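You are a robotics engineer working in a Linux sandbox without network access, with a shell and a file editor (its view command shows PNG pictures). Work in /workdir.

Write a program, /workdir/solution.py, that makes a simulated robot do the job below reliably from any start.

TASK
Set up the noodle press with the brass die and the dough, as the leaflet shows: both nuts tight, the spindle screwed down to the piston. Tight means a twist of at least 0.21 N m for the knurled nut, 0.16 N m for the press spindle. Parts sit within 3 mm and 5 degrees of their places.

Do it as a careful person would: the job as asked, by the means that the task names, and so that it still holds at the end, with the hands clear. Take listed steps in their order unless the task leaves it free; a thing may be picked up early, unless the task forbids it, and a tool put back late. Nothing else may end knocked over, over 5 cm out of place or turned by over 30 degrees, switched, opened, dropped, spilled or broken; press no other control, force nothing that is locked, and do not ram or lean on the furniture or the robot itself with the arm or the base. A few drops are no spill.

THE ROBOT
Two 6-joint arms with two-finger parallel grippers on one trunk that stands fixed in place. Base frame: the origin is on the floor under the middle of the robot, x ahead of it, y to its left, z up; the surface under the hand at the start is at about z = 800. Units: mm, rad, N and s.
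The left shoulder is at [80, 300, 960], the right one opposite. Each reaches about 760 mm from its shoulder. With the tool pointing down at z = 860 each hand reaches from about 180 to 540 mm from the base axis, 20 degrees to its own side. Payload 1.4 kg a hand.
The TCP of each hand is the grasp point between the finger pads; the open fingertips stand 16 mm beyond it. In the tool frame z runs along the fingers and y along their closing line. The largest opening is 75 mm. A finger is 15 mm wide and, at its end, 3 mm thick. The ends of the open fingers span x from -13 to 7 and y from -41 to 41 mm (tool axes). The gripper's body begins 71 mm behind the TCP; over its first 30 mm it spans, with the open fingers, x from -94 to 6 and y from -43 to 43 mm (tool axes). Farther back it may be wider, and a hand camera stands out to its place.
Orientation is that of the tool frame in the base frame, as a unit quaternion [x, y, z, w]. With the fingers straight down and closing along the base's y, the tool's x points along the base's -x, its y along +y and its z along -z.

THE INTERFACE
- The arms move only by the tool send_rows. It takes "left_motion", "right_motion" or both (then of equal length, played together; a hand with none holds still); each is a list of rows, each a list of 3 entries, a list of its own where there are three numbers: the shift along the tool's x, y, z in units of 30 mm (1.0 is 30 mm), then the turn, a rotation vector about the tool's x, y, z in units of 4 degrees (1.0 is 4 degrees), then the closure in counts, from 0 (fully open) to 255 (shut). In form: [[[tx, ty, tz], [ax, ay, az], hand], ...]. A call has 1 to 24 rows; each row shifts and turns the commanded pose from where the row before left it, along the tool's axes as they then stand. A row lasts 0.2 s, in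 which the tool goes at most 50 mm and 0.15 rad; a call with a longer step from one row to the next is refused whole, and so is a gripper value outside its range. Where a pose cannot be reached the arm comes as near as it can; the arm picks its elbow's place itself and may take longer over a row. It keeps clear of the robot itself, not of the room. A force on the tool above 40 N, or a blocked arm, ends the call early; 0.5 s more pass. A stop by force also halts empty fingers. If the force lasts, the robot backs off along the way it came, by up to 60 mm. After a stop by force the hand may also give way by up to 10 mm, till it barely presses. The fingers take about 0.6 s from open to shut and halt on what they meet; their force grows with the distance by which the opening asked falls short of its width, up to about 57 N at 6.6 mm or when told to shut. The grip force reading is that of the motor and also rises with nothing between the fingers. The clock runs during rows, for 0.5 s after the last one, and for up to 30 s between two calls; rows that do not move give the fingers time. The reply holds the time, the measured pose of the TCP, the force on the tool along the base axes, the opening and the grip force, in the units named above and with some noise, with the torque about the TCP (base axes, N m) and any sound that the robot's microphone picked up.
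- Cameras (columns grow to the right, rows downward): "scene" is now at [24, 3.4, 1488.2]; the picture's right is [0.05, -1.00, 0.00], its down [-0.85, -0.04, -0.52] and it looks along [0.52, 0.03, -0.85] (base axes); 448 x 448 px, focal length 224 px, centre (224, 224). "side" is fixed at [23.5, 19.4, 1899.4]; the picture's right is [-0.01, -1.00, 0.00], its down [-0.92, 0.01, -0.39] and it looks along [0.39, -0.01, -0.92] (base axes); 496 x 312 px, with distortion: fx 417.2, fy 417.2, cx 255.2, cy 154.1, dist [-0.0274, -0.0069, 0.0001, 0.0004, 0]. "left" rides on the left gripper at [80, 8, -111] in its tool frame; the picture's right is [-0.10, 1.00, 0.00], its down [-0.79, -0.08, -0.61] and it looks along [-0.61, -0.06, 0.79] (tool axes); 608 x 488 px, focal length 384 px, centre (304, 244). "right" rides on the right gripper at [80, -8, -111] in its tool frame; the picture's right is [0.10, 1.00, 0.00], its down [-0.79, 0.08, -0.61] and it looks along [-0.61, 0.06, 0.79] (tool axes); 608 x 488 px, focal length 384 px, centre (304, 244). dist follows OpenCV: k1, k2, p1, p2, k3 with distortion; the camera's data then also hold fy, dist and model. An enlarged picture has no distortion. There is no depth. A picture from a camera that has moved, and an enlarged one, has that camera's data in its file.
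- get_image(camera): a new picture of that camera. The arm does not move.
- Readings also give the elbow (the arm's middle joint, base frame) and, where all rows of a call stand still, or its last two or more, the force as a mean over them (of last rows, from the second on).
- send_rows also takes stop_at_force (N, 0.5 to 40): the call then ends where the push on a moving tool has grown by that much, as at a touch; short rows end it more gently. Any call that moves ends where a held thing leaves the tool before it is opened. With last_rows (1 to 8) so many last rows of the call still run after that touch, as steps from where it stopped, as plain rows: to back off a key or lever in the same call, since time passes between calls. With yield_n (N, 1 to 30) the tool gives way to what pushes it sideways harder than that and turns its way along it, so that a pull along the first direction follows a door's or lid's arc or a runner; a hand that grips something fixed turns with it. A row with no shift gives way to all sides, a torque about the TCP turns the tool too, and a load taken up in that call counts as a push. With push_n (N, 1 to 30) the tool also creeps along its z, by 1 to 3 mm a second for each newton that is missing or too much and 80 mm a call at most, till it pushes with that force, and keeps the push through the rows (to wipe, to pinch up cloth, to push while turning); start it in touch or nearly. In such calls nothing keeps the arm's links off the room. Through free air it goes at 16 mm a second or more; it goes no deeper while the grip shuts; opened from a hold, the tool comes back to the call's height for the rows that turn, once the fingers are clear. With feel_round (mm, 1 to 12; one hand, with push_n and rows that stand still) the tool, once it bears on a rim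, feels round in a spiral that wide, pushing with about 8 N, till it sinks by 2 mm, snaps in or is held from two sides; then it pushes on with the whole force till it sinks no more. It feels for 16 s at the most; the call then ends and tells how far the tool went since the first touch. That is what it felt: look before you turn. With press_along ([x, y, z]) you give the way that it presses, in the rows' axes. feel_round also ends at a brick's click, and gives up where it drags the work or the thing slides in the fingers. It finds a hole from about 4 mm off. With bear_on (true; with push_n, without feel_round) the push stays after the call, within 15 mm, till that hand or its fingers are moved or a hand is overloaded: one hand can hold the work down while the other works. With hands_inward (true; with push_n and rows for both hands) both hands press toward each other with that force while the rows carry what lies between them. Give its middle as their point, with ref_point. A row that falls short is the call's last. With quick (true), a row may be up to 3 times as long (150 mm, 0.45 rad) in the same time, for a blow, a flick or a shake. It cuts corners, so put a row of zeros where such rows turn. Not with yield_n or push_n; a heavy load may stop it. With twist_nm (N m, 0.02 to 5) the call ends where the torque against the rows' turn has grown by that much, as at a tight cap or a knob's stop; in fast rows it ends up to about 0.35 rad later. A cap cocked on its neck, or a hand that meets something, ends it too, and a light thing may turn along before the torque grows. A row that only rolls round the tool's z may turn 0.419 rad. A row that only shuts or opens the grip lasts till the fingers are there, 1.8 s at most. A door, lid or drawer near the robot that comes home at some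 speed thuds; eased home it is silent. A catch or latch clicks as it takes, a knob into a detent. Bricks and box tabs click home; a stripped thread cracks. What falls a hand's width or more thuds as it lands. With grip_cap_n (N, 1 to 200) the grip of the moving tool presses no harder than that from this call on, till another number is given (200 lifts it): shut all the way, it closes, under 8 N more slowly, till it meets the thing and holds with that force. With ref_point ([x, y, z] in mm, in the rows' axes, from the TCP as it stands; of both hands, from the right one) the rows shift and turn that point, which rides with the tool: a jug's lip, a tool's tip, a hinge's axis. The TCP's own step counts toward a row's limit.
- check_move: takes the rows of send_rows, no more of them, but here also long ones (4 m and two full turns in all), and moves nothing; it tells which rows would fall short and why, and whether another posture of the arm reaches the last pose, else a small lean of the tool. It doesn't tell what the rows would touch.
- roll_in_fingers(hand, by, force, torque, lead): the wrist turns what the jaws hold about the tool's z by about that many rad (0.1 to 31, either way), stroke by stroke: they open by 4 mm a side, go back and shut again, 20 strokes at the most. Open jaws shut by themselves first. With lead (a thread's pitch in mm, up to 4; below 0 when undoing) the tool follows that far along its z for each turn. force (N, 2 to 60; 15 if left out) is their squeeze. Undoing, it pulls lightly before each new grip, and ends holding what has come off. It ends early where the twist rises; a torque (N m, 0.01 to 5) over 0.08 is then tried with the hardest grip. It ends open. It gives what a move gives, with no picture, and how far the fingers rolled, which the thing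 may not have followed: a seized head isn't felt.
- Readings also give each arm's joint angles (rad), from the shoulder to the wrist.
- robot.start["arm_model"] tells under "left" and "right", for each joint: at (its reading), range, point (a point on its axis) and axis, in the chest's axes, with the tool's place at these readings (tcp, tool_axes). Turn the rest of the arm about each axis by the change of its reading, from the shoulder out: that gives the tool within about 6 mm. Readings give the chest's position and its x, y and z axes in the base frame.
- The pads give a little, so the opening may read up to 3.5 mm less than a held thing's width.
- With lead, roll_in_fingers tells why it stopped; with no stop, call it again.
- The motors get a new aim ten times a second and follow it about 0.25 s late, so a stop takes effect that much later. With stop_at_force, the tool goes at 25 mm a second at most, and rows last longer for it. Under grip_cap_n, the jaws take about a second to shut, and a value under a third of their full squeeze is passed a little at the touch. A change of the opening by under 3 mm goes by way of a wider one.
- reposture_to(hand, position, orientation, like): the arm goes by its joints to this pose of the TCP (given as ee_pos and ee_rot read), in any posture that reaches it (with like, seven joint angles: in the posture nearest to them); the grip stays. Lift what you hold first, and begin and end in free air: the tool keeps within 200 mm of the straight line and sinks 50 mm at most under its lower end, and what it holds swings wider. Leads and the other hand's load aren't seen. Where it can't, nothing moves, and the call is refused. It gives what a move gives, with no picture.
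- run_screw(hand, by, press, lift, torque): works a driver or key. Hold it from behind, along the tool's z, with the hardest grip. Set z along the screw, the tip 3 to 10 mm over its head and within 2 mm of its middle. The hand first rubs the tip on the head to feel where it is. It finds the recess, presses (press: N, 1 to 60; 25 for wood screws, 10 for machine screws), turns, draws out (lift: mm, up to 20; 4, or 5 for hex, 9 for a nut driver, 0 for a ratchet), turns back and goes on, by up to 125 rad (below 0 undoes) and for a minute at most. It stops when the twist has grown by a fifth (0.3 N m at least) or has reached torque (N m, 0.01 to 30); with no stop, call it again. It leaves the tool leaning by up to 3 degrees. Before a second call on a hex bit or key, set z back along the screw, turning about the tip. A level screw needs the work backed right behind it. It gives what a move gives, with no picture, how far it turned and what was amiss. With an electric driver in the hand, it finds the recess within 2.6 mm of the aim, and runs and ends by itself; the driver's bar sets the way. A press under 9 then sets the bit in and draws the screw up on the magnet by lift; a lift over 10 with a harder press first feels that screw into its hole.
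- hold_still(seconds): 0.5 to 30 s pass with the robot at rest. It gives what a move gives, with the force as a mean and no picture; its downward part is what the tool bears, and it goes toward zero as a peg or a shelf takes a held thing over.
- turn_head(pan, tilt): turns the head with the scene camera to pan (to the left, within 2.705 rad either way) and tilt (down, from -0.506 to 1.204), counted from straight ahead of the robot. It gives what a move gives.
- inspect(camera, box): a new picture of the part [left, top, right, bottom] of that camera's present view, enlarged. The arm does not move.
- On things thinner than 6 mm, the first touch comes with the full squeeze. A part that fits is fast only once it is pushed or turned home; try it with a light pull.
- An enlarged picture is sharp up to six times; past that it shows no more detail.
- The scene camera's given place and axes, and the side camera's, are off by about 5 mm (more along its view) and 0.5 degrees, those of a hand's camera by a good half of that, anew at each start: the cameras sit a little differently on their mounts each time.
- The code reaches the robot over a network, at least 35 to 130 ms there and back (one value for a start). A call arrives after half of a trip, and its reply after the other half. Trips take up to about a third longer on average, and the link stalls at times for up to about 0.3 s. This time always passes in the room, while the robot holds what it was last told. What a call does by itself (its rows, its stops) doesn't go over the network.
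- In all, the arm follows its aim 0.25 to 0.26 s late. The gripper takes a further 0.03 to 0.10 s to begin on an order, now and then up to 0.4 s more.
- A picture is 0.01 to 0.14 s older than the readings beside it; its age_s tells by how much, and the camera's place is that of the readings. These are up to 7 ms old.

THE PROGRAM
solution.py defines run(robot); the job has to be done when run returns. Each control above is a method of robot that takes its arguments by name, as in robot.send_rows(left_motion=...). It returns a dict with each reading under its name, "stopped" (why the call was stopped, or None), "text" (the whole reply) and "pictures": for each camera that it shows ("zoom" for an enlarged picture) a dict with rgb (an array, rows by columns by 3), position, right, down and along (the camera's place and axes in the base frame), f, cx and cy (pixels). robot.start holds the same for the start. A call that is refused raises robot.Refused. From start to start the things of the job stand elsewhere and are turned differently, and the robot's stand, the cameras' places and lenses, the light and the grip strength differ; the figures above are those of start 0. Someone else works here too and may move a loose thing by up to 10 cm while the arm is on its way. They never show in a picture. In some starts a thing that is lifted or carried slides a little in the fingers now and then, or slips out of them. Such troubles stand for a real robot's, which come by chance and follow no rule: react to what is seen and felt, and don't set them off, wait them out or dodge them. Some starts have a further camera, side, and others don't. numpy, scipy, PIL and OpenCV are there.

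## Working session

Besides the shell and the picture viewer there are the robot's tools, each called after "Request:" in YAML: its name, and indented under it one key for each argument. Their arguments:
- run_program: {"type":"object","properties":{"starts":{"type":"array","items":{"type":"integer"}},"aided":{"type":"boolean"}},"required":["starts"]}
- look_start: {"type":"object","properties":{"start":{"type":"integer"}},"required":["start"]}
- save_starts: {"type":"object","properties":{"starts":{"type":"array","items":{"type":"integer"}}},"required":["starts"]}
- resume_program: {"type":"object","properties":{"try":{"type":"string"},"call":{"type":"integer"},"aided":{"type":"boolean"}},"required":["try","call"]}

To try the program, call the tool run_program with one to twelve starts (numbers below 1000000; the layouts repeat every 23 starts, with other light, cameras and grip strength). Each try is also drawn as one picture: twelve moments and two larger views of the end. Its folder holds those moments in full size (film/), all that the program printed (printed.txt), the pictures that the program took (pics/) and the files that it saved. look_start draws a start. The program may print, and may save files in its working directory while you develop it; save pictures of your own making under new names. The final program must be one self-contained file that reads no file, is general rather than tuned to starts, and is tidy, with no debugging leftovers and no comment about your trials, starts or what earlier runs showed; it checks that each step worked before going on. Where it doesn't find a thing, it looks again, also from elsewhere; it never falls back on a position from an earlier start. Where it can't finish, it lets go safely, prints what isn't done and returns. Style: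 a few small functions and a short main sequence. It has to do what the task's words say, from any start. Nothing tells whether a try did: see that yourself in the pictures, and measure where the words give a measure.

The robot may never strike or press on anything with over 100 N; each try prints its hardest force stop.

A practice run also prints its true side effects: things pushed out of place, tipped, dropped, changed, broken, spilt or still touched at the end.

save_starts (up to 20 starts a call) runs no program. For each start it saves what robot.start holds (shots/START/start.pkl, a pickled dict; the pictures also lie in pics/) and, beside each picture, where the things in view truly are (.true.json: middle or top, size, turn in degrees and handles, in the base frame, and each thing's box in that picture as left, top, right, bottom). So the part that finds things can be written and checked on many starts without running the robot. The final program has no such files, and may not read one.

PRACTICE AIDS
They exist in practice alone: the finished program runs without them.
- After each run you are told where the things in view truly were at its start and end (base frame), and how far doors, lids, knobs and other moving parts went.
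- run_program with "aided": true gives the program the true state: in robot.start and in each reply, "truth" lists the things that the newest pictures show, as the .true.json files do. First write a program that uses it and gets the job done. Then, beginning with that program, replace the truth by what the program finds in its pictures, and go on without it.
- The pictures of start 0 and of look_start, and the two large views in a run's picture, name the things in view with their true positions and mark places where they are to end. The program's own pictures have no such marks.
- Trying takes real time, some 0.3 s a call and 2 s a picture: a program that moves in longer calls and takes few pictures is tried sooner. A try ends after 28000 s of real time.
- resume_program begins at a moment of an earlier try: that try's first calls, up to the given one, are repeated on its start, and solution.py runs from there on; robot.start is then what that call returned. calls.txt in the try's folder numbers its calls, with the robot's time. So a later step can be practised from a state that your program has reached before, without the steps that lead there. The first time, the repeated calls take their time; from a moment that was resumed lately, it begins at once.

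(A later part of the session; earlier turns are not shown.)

```bash
cd /workdir; cat src/d_vision.py src/e_arm.py
```

```text
# ---------------------------------------------------------------- pictures

def ramp(x, low, high):
    return np.clip((x - low) / (high - low), 0, 1)


def colour_cast(rgb):
    """The tint of a wide picture, as the log gain of each channel: most bright things here are grey."""
    level = np.log(np.reshape(rgb, (-1, 3))[::5] + 8.)
    bright = level[(level.mean(1) > np.median(level)) & (level.max(1) < 5.5)]
    return np.median(bright - bright[:, 1:2], 0).astype(np.float32)


def colour_maps(rgb, cast):
    """How well each pixel agrees with each material's colour, from 0 to 1."""
    level = np.log(cv2.GaussianBlur(rgb.astype(np.float32), (0, 0), .8) * np.exp(-cast) + 8)
    red, blue = level[..., 0] - level[..., 1], level[..., 2] - level[..., 1]
    return {'any': np.ones_like(red),
            'green': ramp(-red, .03, .2) * ramp(-blue, -.25, -.1),
            'brass': ramp(-blue, .3, .7) * ramp(-red, -.65, -.45) * ramp(level[..., 0], 3.6, 4.1),
            'wood': ramp(-blue, .25, .45) * ramp(red, .12, .25) * ramp(-red, -.9, -.7),
            'blue': ramp(blue, .1, .3) * ramp(-red, .1, .3),
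            'red': ramp(red, .45, .75),
            'black': ramp(-level.max(2), -5.1, -4.4) * ramp(-abs(red - .15), -.55, -.35)
            * ramp(-blue, -.5, -.3)}


class View:
    """A picture, together with the node of the camera that took it."""

    def __init__(self, picture, camera):
        self.camera, self.rgb = camera, np.asarray(picture['rgb'])
        self.f, self.centre = picture['f'], np.array([picture['cx'], picture['cy']]) - .5
        self.size = np.array(self.rgb.shape[1::-1])
        self.cache = {}
        self.tries = []

    @cached_property
    def image(self):
        return cv2.GaussianBlur(16 * np.sqrt(self.rgb.astype(np.float32) + 12), (0, 0), .7)

    @cached_property
    def colours(self):
        return colour_maps(self.rgb, self.camera.cast)

    @cached_property
    def half(self):
        cx, cy = (self.centre + .5) / 2
        rgb = cv2.resize(self.rgb, None, fx=.5, fy=.5, interpolation=cv2.INTER_AREA)
        return View(dict(rgb=rgb, f=self.f / 2, cx=cx, cy=cy), self.camera)

    def cut(self, points):
        """The part of the picture round these points."""
        pixels = self.project(points)
        low = np.clip(pixels.min(0) - 20, 0, self.size - 40).astype(int)
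        high = np.clip(pixels.max(0) + 20, low + 40, self.size).astype(int)
        cx, cy = self.centre + .5 - low
        return View(dict(rgb=self.rgb[low[1]:high[1], low[0]:high[0]], f=self.f, cx=cx, cy=cy), self.camera)

    def project(self, points):
        seen = apply(inv(self.camera.pose()), points)
        return self.centre + self.f * seen[..., :2] / np.maximum(seen[..., 2:], 1)

    def contains(self, pixels, margin=4):
        return ((pixels > margin) & (pixels < self.size - 1 - margin)).all(-1)

    def sample(self, image, pixels):
        grid = pixels.astype(np.float32)
        return cv2.remap(image, grid[..., 0], grid[..., 1], cv2.INTER_LINEAR,
                         borderMode=cv2.BORDER_REPLICATE)

    def edge_maps(self, colour, blur):
        """For eight directions, how near each pixel is to an edge beside that colour."""
        if 'edges' not in self.cache:
            gx, gy = (cv2.Sobel(self.image, cv2.CV_32F, *d) / 8 for d in ((1, 0), (0, 1)))
            xx, xy, yy = ((a * b).sum(2) for a, b in ((gx, gx), (gx, gy), (gy, gy)))
            slope = np.array([np.sqrt(abs(xx * c * c + 2 * xy * c * s + yy * s * s)) for c, s in
                              np.float32([(np.cos(a), np.sin(a)) for a in np.arange(8) * np.pi / 8])])
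            slope = (slope - 1.5 * np.roll(slope, 4, 0) - .8).clip(0)
            self.cache['edges'] = slope / (slope + 6)
        if (colour, blur) not in self.cache:
            beside = .2 + .8 * cv2.dilate(self.colours[colour], np.ones((5, 5)))
            maps = np.array([cv2.GaussianBlur(m * beside, (0, 0), blur) for m in self.cache['edges']])
            maps[:, [0, -1]] = maps[:, :, [0, -1]] = 0
            self.cache[colour, blur] = np.minimum(maps * np.hypot(blur, 1.2), 1).astype(np.float16)
        return self.cache[colour, blur]

    def support(self, edges, pixels, blur):
        """The mean edge response for each of many placings (pixels: placings, points, 2)."""
        u, v = np.moveaxis(np.clip(pixels + .5, 0, self.size - 1).astype(int), -1, 0)
        way = np.round(np.arctan2(edges.normal[:, 1], edges.normal[:, 0]) * 8 / np.pi).astype(int) % 8
        total = 0.
        for colour in set(edges.colour):
            own = edges.colour == colour
            total += self.edge_maps(colour, blur)[way[own], v[:, own], u[:, own]].sum(1, dtype=float)
        return total / len(way)

    def nearest_edges(self, edges, reach):
        """Searches across the model's edges: the offset to a real edge, and its strength."""
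        steps = np.arange(-reach - 3, reach + 3.01, .5)
        across = edges.pixel[:, None] + steps[:, None] * edges.normal[:, None]
        along = edges.normal[:, None, ::-1] * (1, -1)
        profile = sum(self.sample(self.image, across + k * along) for k in (-1.2, 0, 1.2)) / 3
        slope = norm(profile[:, 5:-3] - profile[:, 3:-5])[:, 1:-1]
        beside = np.zeros(across.shape[:2])
        for colour in set(edges.colour):
            own = edges.colour == colour
            beside[own] = self.sample(self.colours[colour], across[own])
        beside = .2 + .8 * np.maximum(beside[:, 1:-11], beside[:, 11:-1])
        left, middle, right, steps = slope[:, :-2], slope[:, 1:-1], slope[:, 2:], steps[6:-6]
        strength = ramp(middle, 2, 10) * beside * (middle > left) * (middle >= right)
        merit = strength * np.minimum(middle, 40) ** .5 * np.exp(-2 * (steps / reach) ** 2)
        best = np.arange(len(merit)), merit.argmax(1)
        bend = np.minimum(left[best] - 2 * middle[best] + right[best], -1e-6)
        return steps[best[1]] + np.clip((left[best] - right[best]) / bend / 4, -.3, .3), strength[best]


class Edges:
    """The points of some parts' edges that a view should show."""

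    def __init__(self, view, parts, others=(), most=None):
        eye = view.camera.pose()[:3, 3]
        bodies = [(body.solids, body.pose()) for body in (*parts, *others)]
        rows, colour, owner = [], [], []
        for index, (solids, T) in enumerate(bodies[:len(parts)]):
            for solid in solids:
                for edge in solid.edges(apply(inv(T), eye)):
                    rows.append(np.c_[apply(T, edge[:, :3]), edge[:, 3:] @ T[:3, :3].T,
                                      np.full(len(edge), len(rows))])
                    colour += [solid.colour] * len(edge)
                    owner += [index] * len(edge)
        rows = np.vstack(rows)
        shown = np.flatnonzero(view.contains(view.project(rows[:, :3])))
        for solids, T in bodies:
            start = apply(inv(T), rows[shown, :3])
            way = apply(inv(T), eye) - start
            length = norm(way)
            free = np.ones(len(shown), bool)
            for solid in solids:
                if solid.distance(apply(inv(T), eye)) > 0:
                    free &= ~solid.blocks(start, way / length[:, None], length)
            shown = shown[free]
        if most:
            shown = shown[::len(shown) // most + 1]
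        self.parts, self.point, self.group = parts, rows[shown, :3], rows[shown, 6].astype(int)
        self.colour, self.owner = np.array(colour)[shown], np.array(owner)[shown]
        self.pixel = view.project(self.point)
        tangent = view.project(self.point + .1 * rows[shown, 3:6]) - self.pixel
        self.stretch = 10 * norm(tangent)                       # pixels per mm along the edge
        self.normal = tangent[:, ::-1] * (-1, 1) / (norm(tangent)[:, None] + 1e-9)
        self.scale = view.f / norm(self.point - eye)            # pixels per mm

    def jacobian(self, view):
        """How each pixel (points, 2) moves with the belief's state."""
        T = view.camera.pose()
        seen = apply(inv(T), self.point)
        rate = (T[:3, :2].T - (seen[:, :2] / seen[:, 2:])[..., None] * T[:3, 2]) \
            * (view.f / seen[:, 2])[:, None, None]
        twist = np.concatenate([rate, np.cross((self.point - ORIGIN)[:, None], rate)], 2)
        relative = np.array([part.jacobian() for part in self.parts]) - view.camera.jacobian()
        return twist @ relative[self.owner]


def anneal(view, edges, J):
    """A random search, coarse to fine, for the state that lays the edges on the picture's."""
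    _, gain, basis = np.linalg.svd(J.reshape(-1, J.shape[2]), full_matrices=False)
    gain /= np.sqrt(len(J))
    basis, gain = basis[gain > .3], gain[gain > .3]
    if not len(gain):
        return np.zeros(J.shape[2])
    J = (J @ basis.T).reshape(-1, len(gain)).T.astype(np.float32)
    random = np.random.default_rng(0)
    blurs = [b for b in (8, 5, 3) if gain[0] > 2 * b] + [1.8, 1.]
    tries = 1.2 * random.normal(size=(6000 if gain[0] > 6 else 1500, len(gain)))
    for blur in np.repeat(blurs, 2):
        pixels = edges.pixel + (tries @ J).reshape(len(tries), -1, 2)
        merit = 150 * view.support(edges, pixels, blur) - (tries ** 2).sum(1) / 2
        best = tries[np.argsort(-merit)[:50]]
        jitter = np.minimum(.6 * blur / gain, .6) * random.uniform(.2, 1.3, (1200, 1))
        tries = np.r_[best, np.repeat(best, 24, 0) + jitter * random.normal(size=jitter.shape)]
    return best[0] @ basis


def align(view, parts, others, root):
    """The state that best explains a picture, given the root of its covariance: the shares of all
    edges and of the first part's that match, the change of state, and the information gained."""
    belief = view.camera.belief
    before, edges = belief.values(), Edges(view, parts, others, most=160)
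    if len(edges.point) < 16:
        return 0., 0., None, None
    state = anneal(view, edges, edges.jacobian(view) @ root)
    for reach in (4, 3, 2.5, 2, 2):
        belief.set(before, root @ state)
        edges = Edges(view, parts, others)
        if len(edges.point) < 16:
            belief.set(before)
            return 0., 0., None, None
        slack = np.hypot(.3, .15 * edges.scale)                 # the models' own error, pixels
        reach += round(2 * np.median(slack) - .8)
        offset, strength = view.nearest_edges(edges, reach)
        match = strength / (1 + (offset / (.35 * reach)) ** 2) ** 2
        fellows = np.bincount(edges.group, match)[edges.group]
        weight = match / (.5 / np.minimum(edges.stretch, 1) + .5 * fellows * slack ** 2)
        rates = (edges.normal[:, :, None] * edges.jacobian(view)).sum(1)
        J = rates @ root
        state = np.linalg.solve(J.T @ (weight[:, None] * J) + np.eye(len(state)),
                                J.T @ (weight * (offset + J @ state)))
    belief.set(before)
    view.tries.append((edges, match, state))
    own = match[edges.owner == 0]
    return match.mean(), own.sum() / max(len(own), 16), root @ state, rates.T @ (weight[:, None] * rates)


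def fit(view, parts, others=(), need=.25, stray=np.zeros(6)):
    """Corrects the belief by one picture, unless fewer edges match than needed. A poor match is
    tried again, allowing for twice the errors and for the first part having strayed.
    Returns the share of the first part's edges that matched."""
    belief = view.camera.belief
    root = belief.root()
    share, own, change, information = align(view, parts, others, root)
    if min(share, own) < .45:
        loose = np.eye(len(root))[:, parts[0].slots] * stray
        second = align(view, parts, others, np.c_[2 * root, loose])
        if second[0] + second[1] > share + own + .12:
            share, own, change, information = second
            root = np.c_[root, loose]
    view.result = share, own, change
    if share < need:
        return 0.
    belief.set(belief.values(), change)
    belief.cov = root @ np.linalg.solve(root.T @ information @ root + np.eye(root.shape[1]), root.T)
    return own

# ---------------------------------------------------------------- the arms

JOINTS = [0, 1, 3, 4, 5, 6]
FRICTION = np.array([6, 24, 18, 22, 18, 16]) * 1e-3     # how far each joint trails its aim
PLAY = np.full(6, .12 * DEG)                            # what the calibration leaves unexplained
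PARKED = np.array([-.5, -.45, 1.95, 1.2, .82, -1.65])   # aside, the camera toward the middle


class Arm:
    """One arm: its kinematics, its estimated errors, and the rows that move it."""

    def __init__(self, robot, belief, name):
        self.robot, self.belief, self.name = robot, belief, name
        self.side = 1 if name == 'left' else -1
        model, chest = robot.start['arm_model'][name], robot.start['chest position']
        self.home, self.range = np.array(model['at'])[JOINTS], np.array(model['range'])[JOINTS]
        self.points = np.array(model['point'])[JOINTS] + chest
        self.axes = np.array(model['axis'])[JOINTS]
        self.axes /= norm(self.axes)[:, None]
        self.tool = frame(np.add(model['tcp'], chest), rot(rotvec(np.transpose(model['tool_axes']))))
        self.value = np.zeros(18)                       # per joint: zero error, sag, play
        belief.add(self, np.r_[np.array([1, 2, 2, 3, 3, 3]) * DEG, np.full(6, .002), PLAY])
        self.q, self.closure, self.held, self.checked = self.home, 0, None, False
        self.leads = np.array([-FRICTION, FRICTION])    # aim less reading, going down and going up
        self.read(robot.start)
        self.aim, self.parked = self.chain(np.array([self.q, PARKED]))[0]
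        self.mount = inv(self.aim) @ camera_pose(robot.start['pictures'][name])
        self.camera = Node(belief, self, self.mount, spread(2, 2.5, .3, .3))
        self.camera.cast = colour_cast(robot.start['pictures'][name]['rgb'])
        fingers = Node(belief, self, np.eye(4), spread(.3, .5))
        fingers.solids = finger_outline(self.opening)
        fit(View(robot.start['pictures'][name], self.camera), [fingers])

    def chain(self, q):
        """The tool's pose and the joints' points and axes, for one or many sets of angles."""
        turn = (np.atleast_2d(q) - self.home)[:, :, None, None]
        T, points, axes = np.tile(np.eye(4), (len(turn), 1, 1)), [], []
        for j, (point, axis) in enumerate(zip(self.points, self.axes)):
            points.append(T[:, :3, :3] @ point + T[:, :3, 3])
            axes.append(T[:, :3, :3] @ axis)
            K, link = np.cross(np.eye(3), axis), np.tile(np.eye(4), (len(turn), 1, 1))
            link[:, :3, :3] += np.sin(turn[:, j]) * K + (1 - np.cos(turn[:, j])) * (K @ K)
            link[:, :3, 3] = point - link[:, :3, :3] @ point
            T = T @ link
        result = T @ self.tool, np.stack(points, 1), np.stack(axes, 1)
        return result if np.ndim(q) == 2 else [item[0] for item in result]

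    def load(self, q):
        """Roughly the torque of the arm's own weight on each joint, N m."""
        _, points, axes = self.chain(q)
        arms = points[..., None, 1:, :] - points[..., :, None, :]
        masses = np.triu(np.tile([.5, 1., .8, .5, .6], (6, 1)))
        return .0098 * (np.cross(arms, -UP) * axes[..., None, :] * masses[..., None]).sum((-1, -2))

    def true(self, q):
        return q + self.value[:6] + self.value[6:12] * self.load(q) + self.value[12:]

    def solve(self, poses, start=None):
        """The angles that give these poses, and by how much they fall short."""
        poses = np.reshape(poses, (-1, 4, 4))
        q = np.tile(self.home if start is None else start, (len(poses), 1))
        if start is None:
            dx, dy = (poses[:, :2, 3] - 120 * poses[:, :2, 2] - self.points[0, :2]).T
            q[:, 0] = np.arctan2(dy, dx) * self.axes[0, 2]
        for _ in range(25):
            T, points, axes = self.chain(q)
            miss = np.c_[poses[:, :3, 3] - T[:, :3, 3],
                         200 * rotvec(poses[:, :3, :3] @ np.swapaxes(T[:, :3, :3], 1, 2))]
            if norm(miss).max() < .01:
                break
            J = np.concatenate([np.cross(axes, T[:, None, :3, 3] - points), 200 * axes], 2)
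            step = np.linalg.solve(J @ np.swapaxes(J, 1, 2) + 30 * np.eye(6), J @ miss[..., None])[..., 0]
            q = np.clip(q + step / np.maximum(abs(step).max(1, keepdims=True) / .5, 1), *self.range.T)
        return q, norm(miss)

    def angles(self, poses, start=None):
        """The readings at which the tool truly has these poses, and the room left to the limits."""
        q, miss = self.solve(poses, start)
        q = 2 * q - self.true(q)
        low = np.maximum(self.range[:, 0], [-9, -9, .45, -9, .25, -9])
        high = np.minimum(self.range[:, 1], [9, 9, 2.7, 9, 2.9, 9])
        return q, np.where(miss < .5, np.minimum(q - low, high - q).min(1), -1)

    @staticmethod
    def changed(value, change):
        return value + change

    def pose(self):
        if self.cached[0] is not self.value:
            self.cached = self.value, self.chain(self.true(self.q))
        return self.cached[1][0]

    def corners(self):
        return np.vstack([solid.corners for solid in self.solids])

    def jacobian(self):
        self.pose()
        _, points, axes = self.cached[1]
        twists = np.c_[np.cross(axes, ORIGIN - points), axes].T
        J = np.zeros((6, len(self.belief.cov)))
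        J[:, self.slots] = np.c_[twists, twists * self.load(self.q), twists]
        return J

    def locate(self, reading, joints=None):
        """Takes in a reading of the tool's pose and, if given, the coarser one of the joints."""
        q = self.solve(reading, self.q)[0][0]
        if joints is not None:
            T, points, axes = self.chain(q)
            J = np.c_[np.cross(axes, T[:3, 3] - points), 70 * axes]
            q = q + np.linalg.solve(J @ J.T / 150 ** 2 + np.eye(6), np.array(joints)[JOINTS] - q)
        keep = np.exp(-abs(q - self.q) / .2 - 1e-3)
        self.belief.loosen(self.slots[12:], PLAY * np.sqrt(1 - keep ** 2), keep)
        self.q, self.value, self.cached = q, self.value * np.r_[np.ones(12), keep], (None, None)

    def read(self, reply):
        def own(key):
            return np.array(reply[f'{self.name}_{key}'], float)
        self.locate(frame(own('ee_pos'), Rotation.from_quat(own('ee_rot')).as_matrix()), own('joint angles'))
        self.force, self.torque = own('ft_force'), own('ft_torque')
        self.opening = float(own('opening'))
        self.solids = hand_solids(round(self.opening))

    def rows_to(self, aims):
        """Rows that lead the commanded pose through these poses, in steps that are allowed."""
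        rows, passed = [], [self.aim]
        for aim in aims:
            start = passed[-1]
            whole = inv(start) @ aim
            count = int(max(norm(whole[:3, 3]) / 48, norm(rotvec(whole[:3, :3])) / .145)) + 1
            for k in range(1, count + 1):
                passed.append(between(start, aim, k / count))
                step = inv(passed[-2]) @ passed[-1]
                rows.append([(step[:3, 3] / 30).tolist(), (rotvec(step[:3, :3]) / (4 * DEG)).tolist(),
                             int(self.closure)])
        return rows, passed

    def send(self, aims, **options):
        """Plays commanded poses, one a row. Returns why the arm stopped early, or None."""
        rows, passed = self.rows_to(aims)
        for first in range(0, len(rows), 24):
            reply = self.robot.send_rows(**{self.name + '_motion': rows[first:first + 24]}, **options)
            self.read(reply)
            self.aim = passed[min(first + 24, len(rows))]
            stopped = reply['stopped'] or ('out of reach' if 'out of reach' in reply['text'] else None)
            if stopped:
                self.resync()
            if self.held and self.closure == 255 and self.opening < 6:
                part, self.held = self.held, None
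                part.parent = None
                raise Failed(f'the {part.name} slipped out')
            if stopped:
                return stopped
        return None

    def follow(self, path, rest=2, free=True, **options):
        """Moves along joint angles, one set a row, each joint led by what its friction takes.
        A move in free air also teaches how much that is."""
        aims, start, way = [], self.q, np.zeros(6)
        for step, q in zip(np.diff([start, *path], axis=0), path):
            way = np.clip(way + step / .004, -1, 1)
            lead = self.leads.mean(0) + way * np.ptp(self.leads, axis=0) / 2
            aims.append(np.clip(q + lead, self.range[:, 0] + .01, self.range[:, 1] - .01))
        stopped = self.send(self.chain(np.array(aims + aims[-1:] * rest))[0], **options)
        if free and not stopped:
            way = np.where(abs(way) == 1, way, np.sign(self.q - start) * (abs(self.q - start) > .006))
            self.leads += .4 * (way == [[-1], [1]]) * (aims[-1] - self.q - self.leads).clip(-.03, .03)
            half = np.clip(np.ptp(self.leads, axis=0) / 2, .6 * FRICTION, 1.8 * FRICTION)
            self.leads = self.leads.mean(0) + np.array([-half, half])
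        return stopped

    def sweep(self, stations, speed=40., **options):
        """Moves through sets of joint angles, easing in and out; speed is in mm a row."""
        stations = np.vstack([self.q, stations])
        poses = self.chain(stations)[0]
        turns = norm(rotvec(poses[1:, :3, :3] @ np.swapaxes(poses[:-1, :3, :3], 1, 2)))
        lengths = np.maximum(norm(np.diff(poses[:, :3, 3], axis=0)), 330 * turns) + 1e-6
        marks = np.r_[0, np.cumsum(lengths)]
        count = int(marks[-1] / speed) + 2
        pace = np.cumsum(np.minimum(np.minimum(np.arange(count), np.arange(count)[::-1]) + .7, 2))
        path = np.array([np.interp(pace / pace[-1] * marks[-1], marks, q) for q in stations.T]).T
        return self.follow(path, **options)

    def glide(self, goal, speed=15., **options):
        """Moves the tool straight to a pose."""
        start = self.pose()
        count = int(norm(goal[:3, 3] - start[:3, 3]) / 25) + 1
        path, room = self.angles([between(start, goal, k / count) for k in range(1, count + 1)], self.q)
        if room.min() < -.15:
            raise Failed(f'the {self.name} hand cannot reach')
        return self.sweep(path, speed, **options)

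    def above(self, q, height):
        """These readings with the fingertips higher by the shoulder alone."""
        T, points, axes = self.chain(q)
        return q + np.eye(6)[1] * height / np.cross(axes[1], apply(T, TIP) - points[1])[2]

    def rise(self, height, speed=8., **options):
        """Moves up or down by the shoulder alone; friction keeps the other joints where they are."""
        path = np.linspace(self.q, self.above(self.q, height), int(abs(height) / speed) + 2)
        return self.follow(path[1:], **options)

    def nudge(self, change):
        """Shifts some joints a little. They stick and slip, so each backs off and comes in anew."""
        goal, back = self.q + change, -.022 * np.sign(abs(change))
        self.follow([goal + back, goal + back, goal + back / 2, goal])

    def wiggle(self, radius):
        """Circles the wrist while the shoulder keeps pressing, so that a held part finds its seat."""
        middle = self.solve(self.aim, self.q)[0][0]
        middle[3:5] = (self.q + self.leads.mean(0))[3:5]
        row = np.arange(1, 25)[:, None]
        size = np.interp(row, [0, 2, 15, 23], [0, 1, 1, 0]) * (FRICTION + radius / 185)
        circle = np.eye(6)[3] * np.cos(row * np.pi / 4) + np.eye(6)[4] * np.sin(row * np.pi / 4)
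        self.send(self.chain(middle + size * circle)[0])

    def resync(self):
        """Gives the arm an absolute aim where it stands; a stop or a search leaves that unknown."""
        self.aim = self.chain(self.q + self.leads.mean(0))[0]
        self.read(self.robot.reposture_to(
            hand=self.name, position=self.aim[:3, 3].tolist(), like=np.insert(self.q, 2, 0).tolist(),
            orientation=Rotation.from_matrix(self.aim[:3, :3]).as_quat().tolist()))

    def grip(self, opening, force=200):
        self.closure = round(255 * (1 - np.clip(opening / 75, 0, 1)))
        self.send([self.aim], grip_cap_n=force)

    def offset(self, tool, points):
        """By how much some points of the tool would miss their places in the pose `tool` if the
        shoulder alone lowered it, and the turns of the other joints that would mend that."""
        goal, q = apply(tool, points), self.true(self.q)
        for _ in range(3):
            q = self.above(q, (goal - apply(self.chain(q)[0], points))[:, 2].mean())
        T, pivots, axes = self.chain(q)
        miss = (goal - apply(T, points)) * (1, 1, .4)
        rates = (np.cross(axes[:, None], apply(T, points) - pivots[:, None]) * (1, 1, .4)).reshape(6, -1)
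        rates -= np.outer(rates[:, 2::3].sum(1) / rates[1, 2::3].sum(), rates[1])
        rates[[0, 2, 5]] *= len(points) > 1
        change = np.linalg.solve(rates @ rates.T + 100 * np.eye(6), rates @ miss.ravel())
        return norm(miss).max(), change, abs(change) * norm(rates) / np.sqrt(len(points))

    def line_up(self, tool, points, tolerance):
        """Sets the arm so that the shoulder alone would lower some points of the tool to their goal."""
        for attempt in range(9):
            miss, change, effect = self.offset(tool, points)
            if miss < tolerance * (1 + .1 * attempt):
                break
            self.nudge(change.clip(-.08, .08) * (effect >= min(.5 * tolerance, effect.max())))


def camera_pose(picture):
    axes = np.c_[picture['right'], picture['down'], picture['along']]
    return frame(picture['position'], rot(rotvec(axes)))


def leaning(azimuth, lean):
    """The tool pointing down and, by `lean`, toward `azimuth`; the fingers close level."""
    return rot(azimuth * UP) @ rot([0, np.pi - lean, 0])
```

```bash
cd /workdir; cat src/f_cell.py src/g_find.py
```

```text
# ---------------------------------------------------------------- the work cell

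SIGHT = np.array([-.36, 0, .93])        # a hand camera's line of sight clear of the fingers
SEEN = .15                              # the share of its edges that a part shows at the least


class Cell:
    """The robot, the things before it, and the ways to see them and to move among them."""

    def __init__(self, robot):
        self.robot, self.belief = robot, Belief()
        self.lenses, self.busy, self.absent = robot.start['pictures'], None, set()
        self.table = Node(self.belief, None, raised(np.eye(4), TABLE), spread(0, 1.5))
        self.arms = [Arm(robot, self.belief, name) for name in ('left', 'right')]
        self.parts = {name: Part(self.belief, name, name.replace('second ', ''))
                      for name in (*SHAPES, 'second nut')}
        self.parts['trunk'].put(self.table, self.table.pose() @ turned(np.pi / 2), np.zeros(6))
        robot.turn_head(pan=0., tilt=1.)
        picture = robot.get_image(camera='scene')['pictures']['scene']
        self.head = Node(self.belief, None, camera_pose(picture), spread(4, 6, .5, .5))
        self.head.cast = colour_cast(picture['rgb'])

    def known(self, but=()):
        return [part for part in self.parts.values() if part.known and part not in but]

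    def view(self, arm=None, points=None):
        """A picture from a hand or the head, enlarged to hold the points if any are given."""
        name, camera = (arm.name, arm.camera) if arm else ('scene', self.head)
        if points is None:
            picture = self.robot.get_image(camera=name)['pictures'][name]
            camera.cast = .7 * camera.cast + .3 * colour_cast(picture['rgb'])
        else:
            lens, seen = self.lenses[name], apply(inv(camera.pose()), points)
            size = np.array(lens['rgb'].shape[1::-1])
            pixels = size / 2 + lens['f'] * seen[:, :2] / np.maximum(seen[:, 2:], 1)
            half = size / 2 * np.clip(((np.ptp(pixels, axis=0) + 16) / size).max(), 1 / 6, 1)
            middle = np.clip((pixels.min(0) + pixels.max(0)) / 2, half, size - half)
            box = np.r_[np.ceil(middle - half), middle + half].astype(int).tolist()
            picture = self.robot.inspect(camera=name, box=box)['pictures']['zoom']
        if arm:
            arm.locate(camera_pose(picture) @ inv(arm.mount))
        return View(picture, camera)

    def mosaic(self):
        """A sharp picture of the work area, put together from close-ups by the head."""
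        lens = self.lenses['scene']
        size = np.array(lens['rgb'].shape[1::-1])
        seen = apply(inv(self.head.pose()), [(x, y, TABLE) for x in (170, 760) for y in (-530, 530)])
        pixels = np.clip(size / 2 + lens['f'] * seen[:, :2] / seen[:, 2:], 0, size)
        side = size // 5
        count = np.ceil(np.ptp(pixels, axis=0) / side).clip(1, 5).astype(int)
        first = np.clip((pixels.min(0) + pixels.max(0) - count * side) / 2, 0, size - count * side).astype(int)
        corners = [[first + side * (i, j) for i in range(count[0])] for j in range(count[1])]
        tiles = [[self.robot.inspect(camera='scene', box=np.r_[c, c + side].tolist())['pictures']['zoom']
                  for c in row] for row in corners]
        rgb = np.vstack([np.hstack([tile['rgb'] for tile in row]) for row in tiles])
        return View(dict(tiles[0][0], rgb=rgb), self.head)

    def match(self, view, parts, need=.2, stray=np.zeros(6)):
        return fit(view, list(dict.fromkeys(parts)), self.known(but=parts) + self.arms, need, stray)

    def look(self, arm, *parts, stray=np.zeros(6)):
        """Corrects the belief by a hand's picture of these parts; tells whether the first was there."""
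        return self.match(self.view(arm), parts, stray=stray) >= SEEN

    def press(self):
        """The stand and what is on it."""
        stand = self.parts['stand']
        return [part for part in self.parts.values() if stand in (part, part.parent)]

    def gaps(self, points, ignore=()):
        """How far each point is from the nearest thing."""
        gaps = np.full(points.shape[:-1], 85.)
        bodies = [(part, part.pose()) for part in self.known(but=ignore)]
        for part, pose in bodies + [(arm, arm.parked) for arm in self.arms if arm not in ignore]:
            local, corners = apply(inv(pose), points), part.corners()
            near = ((local > corners.min(0) - 85) & (local < corners.max(0) + 85)).all(-1)
            for solid in part.solids if near.any() else ():
                gaps[near] = np.minimum(gaps[near], solid.distance(local[near]))
        return gaps

    def clearance(self, arm, q, opening, ignore=(), load=True):
        """For each set of readings, the least gap between the arm with its load and the rest."""
        tool, joints, _ = arm.chain(arm.true(q))
        balls = hand_balls(opening, arm.side)
        if arm.held and load:
            corners = apply(arm.held.value, arm.held.corners())
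            balls = np.r_[balls, np.c_[corners, np.ones(len(corners))]]
        links = [joints[:, 4], joints[:, 3]] + [joints[:, 3] + k * (joints[:, 2] - joints[:, 3])
                                                for k in (.25, .5)]
        points = np.concatenate([apply(tool, balls[:, :3]), np.stack(links, 1)], 1)
        if not load:                                # at work the fingers may be just above things
            points[:, :32, 2] += np.tile([10, 8, 5, 2, 0, 0, 0, 0], 4)
        gaps = np.minimum(self.gaps(points, (arm, arm.held, *ignore)), points[..., 2] - self.table.pose()[2, 3])
        return (gaps - np.r_[balls[:, 3], np.full(len(links), 45)]).min(1)

    def vantage(self, arm, middle, distance, like=None, ignore=()):
        """Readings, near to `like`, from which the hand's camera has a free view of a point."""
        turns = [leaning(azimuth, lean) for lean in LEANS for azimuth in AZIMUTHS]
        tools = np.array([frame(middle - R @ (distance * SIGHT + arm.mount[:3, 3]), R) for R in turns])
        q, room = arm.angles(tools)
        if room.max() <= 0:
            raise Failed(f'the {arm.name} hand cannot reach')
        q, eyes = q[room > 0], apply(tools[room > 0], arm.mount[None, :3, 3])
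        sight = self.gaps(middle + np.linspace(.1, .9, 17)[:, None] * (eyes - middle), (arm, arm.held, *ignore))
        cost = norm(q - (arm.q if like is None else like)) + (12 - sight.min(1)).clip(0) / 15 \
            + (30 - self.clearance(arm, q, arm.opening)).clip(0) / 8
        return q[cost.argmin()]

    def route(self, arm, goal):
        """The best of some ways over and round things to these readings."""
        best = np.inf, None
        for rise, fall, fold in np.ndindex(5, 5, 3):
            up = np.eye(6)[1] * -.15
            stations = np.array([arm.q, arm.q + rise * up, goal + fall * up, goal])
            stations[1:3, 1:3] += fold * np.array([-.2, .2])
            path = np.vstack([np.linspace(a, b, n, endpoint=False) for a, b, n in
                              zip(stations, stations[1:], (5, 16, 5))] + [goal])
            steps = norm(np.diff(arm.chain(path)[0][:, :3, 3], axis=0))
            if steps.sum() > best[0] or ((path < arm.range[:, 0]) | (path > arm.range[:, 1])).any():
                continue
            gaps = self.clearance(arm, path, arm.opening)
            cost = steps.sum() + steps @ (35 - np.minimum(gaps[1:], gaps[:-1])).clip(0) ** 2 / 30
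            if cost < best[0] and gaps.min() >= min(3, gaps[0] - 1, gaps[-1] - 1):
                best = cost, path
        if best[1] is None:
            raise Failed(f'the {arm.name} hand finds no free way')
        return best[1][1:]

    def travel(self, arm, goal, speed=40.):
        stopped = arm.sweep(self.route(arm, goal), speed)
        if stopped == 'out of reach':
            arm.sweep(self.route(arm, goal), speed)
        elif stopped:
            raise Failed(f'the {arm.name} hand was stopped on its way')

    def park(self, arm):
        """Takes an arm aside, to where its camera watches the press."""
        q = PARKED + np.random.default_rng(0).uniform(-.28, .28, (4000, 6))
        cost = norm(q - PARKED) / 8
        if self.parts['stand'].known:
            seen = apply(inv(arm.chain(arm.true(q))[0]), [apply(self.parts['stand'].pose(), 150 * UP)])
            seen = seen[:, 0] - arm.mount[:3, 3]
            cost += norm(seen / norm(seen)[:, None] - (-.5, 0, .866))
        if norm(q[cost.argmin()] - arm.q) > .25:
            self.travel(arm, q[cost.argmin()])
        arm.parked = arm.pose()
        if self.busy is arm:
            self.busy = None

    def watch(self, part, place, stray):
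        """Corrects the belief by the parked arm's close-up of a part and its place on the stand."""
        arm = self.arms[self.busy is self.arms[0]]
        points = np.r_[apply(part.pose(), part.corners()), [place]]
        points = np.r_[points + 18, points - 18]
        return self.match(self.view(arm, points), [part, *self.press()], stray=stray) >= SEEN

    def use(self, arm):
        """Clears the other arm away; an arm's first job is to look at the stand, to learn its errors."""
        other, stand = self.arms[arm is self.arms[0]], self.parts['stand']
        if self.busy is not arm:
            self.park(other)
            self.look(other, *self.press())
        self.busy = arm
        if not arm.checked:
            dx, dy, _ = stand.pose()[:3, 3] - arm.points[0]
            like = frame(stand.pose()[:3, 3] + 250 * UP, leaning(np.arctan2(dy, dx), 35 * DEG))
            like = arm.solve(like @ frame(-200 * UP))[0][0]
            self.travel(arm, self.vantage(arm, stand.middle(), 380, like, self.press()))
            if not self.look(arm, *self.press()):
                raise Failed('the stand is not where it was')
            arm.checked = True


# ---------------------------------------------------------------- finding things

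FOUND = .33                             # the share of its edges that shows that a thing is there
SEARCH_ORDER = ('stand', 'leaflet', 'block', 'spindle', 'yoke', 'die', 'board', 'piston', 'nut', 'second nut',
                'barrel', 'spare die', 'dough')


def ground(cell, points):
    """The points set down on the table, or on the flat thing that lies there."""
    points = points * (1, 1, 0) + cell.table.pose()[:3, 3]
    heights = np.zeros(len(points))
    for part in cell.known():
        if part.kind in ('stand', 'block', 'board'):
            over = part.solids[0].distance(apply(inv(part.pose()), points + 4 * UP)) < -3
            heights[over] = part.solids[0].corners[:, 2].max()
    return points + heights[:, None] * UP


def candidates(cell, view, part, rests):
    """Poses on the table at which a part's edges find support in a view, the best first."""
    body, large = part.solids[0], part.kind == 'leaflet'
    steps = np.arange(-60, 60, 8 if large else 3)
    spots = np.array([(x, y, 0) for x in (np.arange(590, 951, 120) if large else np.arange(230, 711, 120))
                      for y in range(-480, 481, 120)])[:, None] + [(x, y, 0.) for x in steps for y in steps]
    colour = cv2.dilate(view.colours[body.colour], np.ones((7, 7)))
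    part.parent, found = None, []
    for patch in [ground(cell, patch) for patch in spots]:
        anchor = patch.mean(0)
        patch = patch[cell.gaps(patch + 9 * UP, [cell.parts['block']] * (part.kind == 'spindle')) > 4]
        for rest in rests if len(patch) else ():
            pixels = view.project(patch + apply(rest, body.corners).mean(0))
            likely = patch[view.contains(pixels, 12) & (view.sample(colour, pixels[None])[0] > .4)]
            if len(likely):
                model = Part(Belief(), part.name, part.kind)
                model.value = frame(anchor) @ rest
                edges = Edges(view, [model], most=70)
                if len(edges.point) >= 16:
                    support = view.support(edges, view.project(edges.point + (likely - anchor)[:, None]), 1.8)
                    found.append((support.max(), frame(likely[support.argmax()]) @ rest))
    return [pose for _, pose in sorted(found, key=lambda item: -item[0])]


def suppose(cell, part, pose):
    """Takes a part to rest near this pose."""
    sigma = spread(3, 0, 2 * (part.kind == 'spindle'), 4 * (part.kind in RESTS))
    part.put(cell.table, pose, sigma if tilt(pose) < 1 else np.array([3, .5, 3, 0, 6 * DEG, 0]))


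def close_up(view, part):
    return view.cut(apply(part.pose(), part.corners()))


def search(cell, view, part, rests):
    """Looks for a part all over the table. Returns the best match's share of edges and its pose."""
    tried = [(0., frame())]
    for pose in candidates(cell, view.half if view.f > 700 else view, part, rests):
        if len(tried) < 6 and all(norm(pose[:3, 3] - other[:3, 3]) > 15 for _, other in tried):
            suppose(cell, part, pose)
            others = cell.known(but=[part]) + cell.arms
            share = align(close_up(view, part), [part], others, cell.belief.root())[1]
            tried.append((share * .7 ** sum(norm(part.middle() - spot) < 20 for spot in part.missed), pose))
    return max(tried, key=lambda item: item[0])


def locate(cell, view, part):
    """Finds a part in a view: where it was, else upright anywhere, else toppled."""
    before = part.value
    if part.known:
        part.loosen(spread(.5, 0, 0, .3) * (tilt(part.pose()) < 1))
        if cell.match(close_up(view, part), [part], max(FOUND, .7 * part.share)):
            return True
    share, pose = search(cell, view, part, RESTS.get(part.kind, [frame()]))
    if part.kind in TOPPLED and share < .6:
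        share, pose = max((share, pose), search(cell, view, part, TOPPLED[part.kind]), key=lambda item: item[0])
    if part.kind == 'stand' and before[:3, 0] @ pose[:3, 0] < 0:     # keep its ends apart
        pose = pose @ turned(np.pi)
    suppose(cell, part, pose)
    part.share = share
    if share < FOUND or not cell.match(close_up(view, part), [part]):
        part.parent = None
    return part.known


def survey(cell):
    """With both arms aside, finds all that is on the table."""
    for arm in cell.arms:
        cell.park(arm)
    view = cell.mosaic()
    for name in SEARCH_ORDER:
        part = cell.parts[name]
        if part.parent in (None, cell.table) and part.kind not in cell.absent:
            if not locate(cell, cell.view() if name == 'leaflet' else view, part) and part.kind not in SEATS:
                cell.absent.add(part.kind)
    cell.absent.discard('stand')
    if not cell.parts['stand'].known:
        raise Failed('the stand cannot be found')


def look_around(cell, part):
    """Looks for a part with the hands' cameras, which see what is hidden from the head."""
    stand = cell.parts['stand'].pose()[:3, 3]
    for arm in cell.arms:
        cell.use(arm)
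        for point in (stand * (1.25, 1.25, 1), np.array([380, 330 * arm.side, TABLE])):
            cell.travel(arm, cell.vantage(arm, point, 340))
            if locate(cell, cell.view(arm), part):
                return
    raise Failed(f'the {part.name} cannot be found')
```

```bash
cd /workdir; cat src/h_plan.py src/i_skills.py
```

```text
# ---------------------------------------------------------------- choosing hand and grasp

LEANS = np.array([10, 20, 28, 35, 41, 46, 52, 60, 68]) * DEG
AZIMUTHS = np.arange(36) * 10 * DEG

Move = namedtuple('Move', 'merit arm hold goal')


def grasp(kind, azimuth, lean):
    """The tool's pose in the frame of a part."""
    R, beyond = leaning(azimuth, lean), 7 * (lean - 32 * DEG)
    return frame([beyond * np.cos(azimuth), beyond * np.sin(azimuth), GRIPS[kind][0]] - R @ TIP, R)


def rate(cell, arm, part, pose, gap, headroom):
    """For each lean and azimuth, how well the hand holds the part at a pose; 0 if it cannot.
    The fingers need `gap` more than the part's width, and the hand `headroom` above."""
    tools = pose @ np.array([grasp(part.kind, a, lean) for lean in LEANS for a in AZIMUTHS])
    merit = np.zeros(len(tools))
    outward = (tools[:, :2, 3] - arm.points[0, :2]) * tools[:, :2, 2]
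    wanted = outward.sum(1) > -.3 * norm(outward) if tilt(pose) < 1 else abs(tools[:, 2, 1]) < .1
    tried = np.flatnonzero(wanted & (tools[:, 2, 2] < 0))
    q, room = arm.angles(tools[tried])
    room = np.minimum(room, arm.angles(raised(tools[tried], headroom))[1] + .1)
    tried, q, room = tried[room > .04], q[room > .04], room[room > .04]
    if len(tried):
        ignore = [part] + [cell.parts['barrel']] * (part.kind == 'piston')
        clear = cell.clearance(arm, q, min(GRIPS[part.kind][1] + gap, 75), ignore, load=False)
        merit[tried] = np.minimum(room / .3, 1) ** .5 * np.clip(clear / 13, 0, 1)
    return merit.reshape(len(LEANS), len(AZIMUTHS))


def stroke_merit(merit, steps):
    """For each lean and azimuth, the least merit in a clockwise stroke of so many steps."""
    return np.min([np.roll(merit, k, 1) for k in range(steps + 1)], 0)


def plan_strokes(cell, part):
    """The best way to turn a part on its thread: the arm, its lean, its first and last azimuth."""
    best = 0, None
    for arm in cell.arms:
        merit = rate(cell, arm, part, frame(part.pose()[:3, 3]), 19, 25)
        for steps in (9,) if part.kind == 'spindle' else (4, 6, 9, 12):
            score = stroke_merit(merit, steps) * np.cos(LEANS / 2)[:, None] * (steps + (arm is cell.busy))
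            lean, first = np.unravel_index(score.argmax(), score.shape)
            if score.max() > best[0]:
                best = score.max(), (arm, LEANS[lean], AZIMUTHS[first], AZIMUTHS[first] - AZIMUTHS[steps])
    if not best[1]:
        raise Failed(f'no hand can turn the {part.name}')
    return best[1]


def pair(part, takes, gives, goal, seated):
    """The best move with one grasp, given each arm's merits at both ends. The goal is turned to suit it."""
    steps, best = np.arange(len(AZIMUTHS)), Move(0, None, None, None)
    allowed = np.ones((len(steps), len(steps)))
    if part.kind == 'yoke':                                 # best crosswise, with both studs in view
        allowed *= ((steps[:, None] - steps) % 18 == 0) * (1 - .5 * seated * (1 - abs(np.sin(AZIMUTHS))))
    if part.kind == 'spindle':
        allowed *= (steps[:, None] % 9 == 0) * (1 - .3 * (steps[:, None] % 18 == 0))
    for (arm, take), give in zip(takes.items(), gives.values()):
        if part.kind in THREADS and seated:
            give = np.max([stroke_merit(give, count) * (count / 12) ** .5 for count in (4, 6, 9, 12)], 0)
        merit = take[:, :, None] * give[:, None] * allowed * np.cos(LEANS / 2)[:, None, None]
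        lean, a, b = np.unravel_index(merit.argmax(), merit.shape)
        if merit.max() > best.merit:
            best = Move(merit.max(), arm, grasp(part.kind, AZIMUTHS[a], LEANS[lean]),
                        goal @ turned(AZIMUTHS[b] - AZIMUTHS[a]))
    return best


def free_spots(cell, part):
    """Some places on the table with room for a part, apart from one another."""
    spots = np.array([(x, y, cell.table.pose()[2, 3]) for x in range(260, 541, 20) for y in range(-280, 281, 20)])
    room = cell.gaps(spots + 5 * UP, [part]) - norm(part.corners()[:, :2]).max().clip(max=45) \
        - norm(spots[:, :2] - (380, 0)) / 30
    found = []
    while room.max() > 0 and len(found) < 8:
        found.append(spots[room.argmax()])
        room[norm(spots - found[-1]) < 80] = 0
    return found


def plan_moves(cell, part, goal):
    """One move that takes a part to its goal or, where that is awkward, two by way of the table."""
    def merits(pose, gap=16, headroom=25):
        return {arm: rate(cell, arm, part, pose, gap, headroom) for arm in cell.arms}

    takes, gives = merits(part.pose(), 30, 40), merits(goal)
    best = [pair(part, takes, gives, goal, True)]
    if best[0].merit < .35 and part.kind != 'spindle':
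        for spot in free_spots(cell, part):
            for pose in headings(0, 180, 45 if part.kind == 'yoke' else 180):
                pose = frame(spot) @ pose
                if cell.gaps(apply(pose, part.corners()), [part]).min() > 15:
                    there = merits(pose, 30, 40)
                    moves = [pair(part, takes, there, pose, False), pair(part, there, gives, goal, True)]
                    if .8 * min(move.merit for move in moves) > min(move.merit for move in best) * .8 ** (len(best) - 1):
                        best = moves
    if not best[0].merit:
        raise Failed(f'no hand can bring the {part.name}')
    return best


# ---------------------------------------------------------------- taking and placing

SLIDE = spread(4, 4, 6, 3)              # how far a part may slide in the fingers


class Seat:
    """A part's place on the stand."""

    def __init__(self, stand, kind, x=0.):
        self.stand, self.spot = stand, frame((x, 0, 0))
        self.touch, self.release, self.rest = SEATS[kind]

    def pose(self, height):
        return raised(self.stand.pose() @ self.spot, height)

    def level(self, part):
        return part.pose()[2, 3] - self.stand.pose()[2, 3]


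def readings(arm, tool):
    q, room = arm.angles(tool)
    if room[0] < -.1:
        raise Failed(f'the {arm.name} hand cannot reach')
    return q[0]


def open_round(arm, part, gap):
    arm.grip(min(GRIPS[part.kind][1] + gap, 75))


def sight(cell, arm, part, place):
    """Looks at a part and its place on the stand, from the hand and from the side."""
    if not any([cell.look(arm, part, *cell.press(), stray=SLIDE), cell.watch(part, place, SLIDE)]):
        raise Failed(f'the {part.name} or the stand is not where it was')


def observe(cell, arm, part):
    """Looks at a part that is about to be gripped."""
    if part.parent is cell.parts['stand']:
        return sight(cell, arm, part, part.middle())
    upright = tilt(part.pose()) < 1
    part.loosen(spread(1, .2, 0, .5) if upright else np.array([1, .2, 1, 0, DEG, 0]))
    if not cell.look(arm, part, stray=spread(4, 0, 0, 4) if upright else SLIDE):
        part.missed.append(part.middle())
        part.parent = None
        raise Failed(f'the {part.name} is not where it was')


def lower(arm, tool, tolerance=2.):
    """Brings the fingertips to the height that they have in a pose."""
    for attempt in range(6):
        height = (apply(arm.pose(), TIP) - apply(tool, TIP))[2]
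        if abs(height) < tolerance * (1 + .1 * attempt):
            break
        arm.rise(-height if height > 0 else 8 - height)


def approach(cell, arm, part, hold):
    """Brings the open fingers down round a part, looking until they are over it."""
    above = apply(part.pose(), part.corners())[:, 2].max() - apply(part.pose() @ hold, TIP)[2] + 14
    cell.travel(arm, arm.above(readings(arm, part.pose() @ hold), above), 25)
    for attempt in range(4):
        observe(cell, arm, part)
        if arm.offset(part.pose() @ hold, [TIP])[0] < 1.8 + .4 * attempt:
            break
        arm.line_up(part.pose() @ hold, [TIP], 1.5)
    lower(arm, part.pose() @ hold)


def take(cell, arm, part, hold):
    """Picks a part up with the given grasp."""
    _, width, force = GRIPS[part.kind]
    if part.kind == 'spindle' and abs(hold[0, 1]) < .5:
        width = 16
    cell.use(arm)
    open_round(arm, part, 30)
    cell.travel(arm, cell.vantage(arm, part.middle(), 230, readings(arm, part.pose() @ hold), [part]))
    observe(cell, arm, part)
    approach(cell, arm, part, hold)
    for opening in (width + 3.5, width - 1.5, 0):       # a quick close could tip the part over
        arm.grip(opening, force)
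    if not -5 < arm.opening - width < 3:
        raise Failed(f'the grip on the {part.name} missed')
    seen = inv(arm.pose()) @ part.pose()
    seen[1, 3] = 0
    part.put(arm, arm.pose() @ seen, spread(1.5, 1, 2, 2 * (part.kind in RESTS)))
    arm.held = part
    arm.glide(raised(arm.pose(), 55 if part.kind == 'spindle' else 30), 10)
    if not cell.look(arm, part, stray=SLIDE) and not cell.look(arm, part, stray=3 * SLIDE):
        raise Failed(f'the {part.name} sits badly in the hand')


def set_down(cell, arm, pose):
    """Puts the held part down on the table."""
    part = arm.held
    cell.travel(arm, arm.above(readings(arm, pose @ inv(part.value)), 20), 25)
    cell.look(arm, part, stray=SLIDE)
    arm.glide(raised(pose @ inv(part.value), 12))
    arm.rise(pose[2, 3] - part.pose()[2, 3] - 3, speed=4, free=False)
    open_round(arm, part, 25)
    suppose(cell, part, frame((*part.pose()[:2, 3], pose[2, 3]), pose[:3, :3]))
    arm.held = None
    arm.glide(raised(arm.pose(), 45))


def put_aside(cell, arm):
    """Sets the held part down, upright or on its side, wherever there is room for it and the hand."""
    part = arm.held
    lean = np.arctan2(-part.value[0, 2], -part.value[2, 2])
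    leans = [lean] * (part.kind != 'spindle') + [lean - np.pi / 2] * (part.kind in TOPPLED)
    turns = [leaning(azimuth, lean) @ part.value[:3, :3] for lean in leans for azimuth in AZIMUTHS[::2]]
    poses = np.array([frame(spot - (part.corners() @ R[2]).min() * UP, R)
                      for spot in free_spots(cell, part) for R in turns])
    q, room = arm.angles(poses @ inv(part.value))
    merit = np.min([cell.clearance(arm, q, arm.opening + 25, load=False), 50 * room.clip(max=.25),
                    cell.gaps(apply(poses, part.corners()), [part]).min(1)], 0)
    set_down(cell, arm, poses[(merit + 3 * poses[:, 2, 2]).argmax()])
    part.parent = None


def hover(cell, arm, part, seat):
    """Brings the held part just over its place."""
    holes = [(-POST, 0, 0), (POST, 0, 0), (0, 16, 0)] if part.kind == 'yoke' else [(0, 0, 0)]

    def tool():
        return seat.pose(seat.touch) @ inv(part.value)

    for height in (40, 11) if norm(arm.pose()[:3, 3] - tool()[:3, 3]) > 30 else (11,):
        cell.travel(arm, arm.above(readings(arm, tool()), height), height)
        part.loosen(spread(1, 1, 1.5, 1))
        sight(cell, arm, part, seat.pose(seat.touch)[:3, 3])
    for attempt in range(4):
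        if arm.offset(tool(), apply(part.value, holes))[0] < .8 + .15 * attempt:
            break
        arm.line_up(tool(), apply(part.value, holes), .6)
        sight(cell, arm, part, seat.pose(seat.touch)[:3, 3])


def highest(part, seat):
    """The level of the higher side of a part's foot."""
    foot = part.corners()[part.corners()[:, 2] < .1]
    return seat.level(part) + (foot @ part.pose()[2, :3]).max()


def insert(cell, arm, part, seat):
    """Puts the held part into its place and lets go."""
    depth = min(seat.touch - seat.release, 6)
    for _ in range(3):
        hover(cell, arm, part, seat)
        arm.rise(seat.touch - depth - 3 - seat.level(part), speed=4, free=False)
        for radius in (2, 5, 8):
            if seat.level(part) > seat.touch - .6 * depth:
                arm.wiggle(radius)
        part.loosen(spread(.7, .7, 1.5, .5))
        sight(cell, arm, part, seat.pose(seat.touch)[:3, 3])
        if highest(part, seat) < seat.touch - depth / 3:
            break
        arm.rise(14)
    else:
        raise Failed(f'the {part.name} does not go in')
    if seat.level(part) > seat.release + 2:
        arm.rise(seat.release - seat.level(part), speed=6, free=False)
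    open_round(arm, part, 16)
    part.put(seat.stand, seat.pose(seat.rest), spread(1, 1, 1, 1))
    arm.held = None
    arm.rise(35, 12)
```

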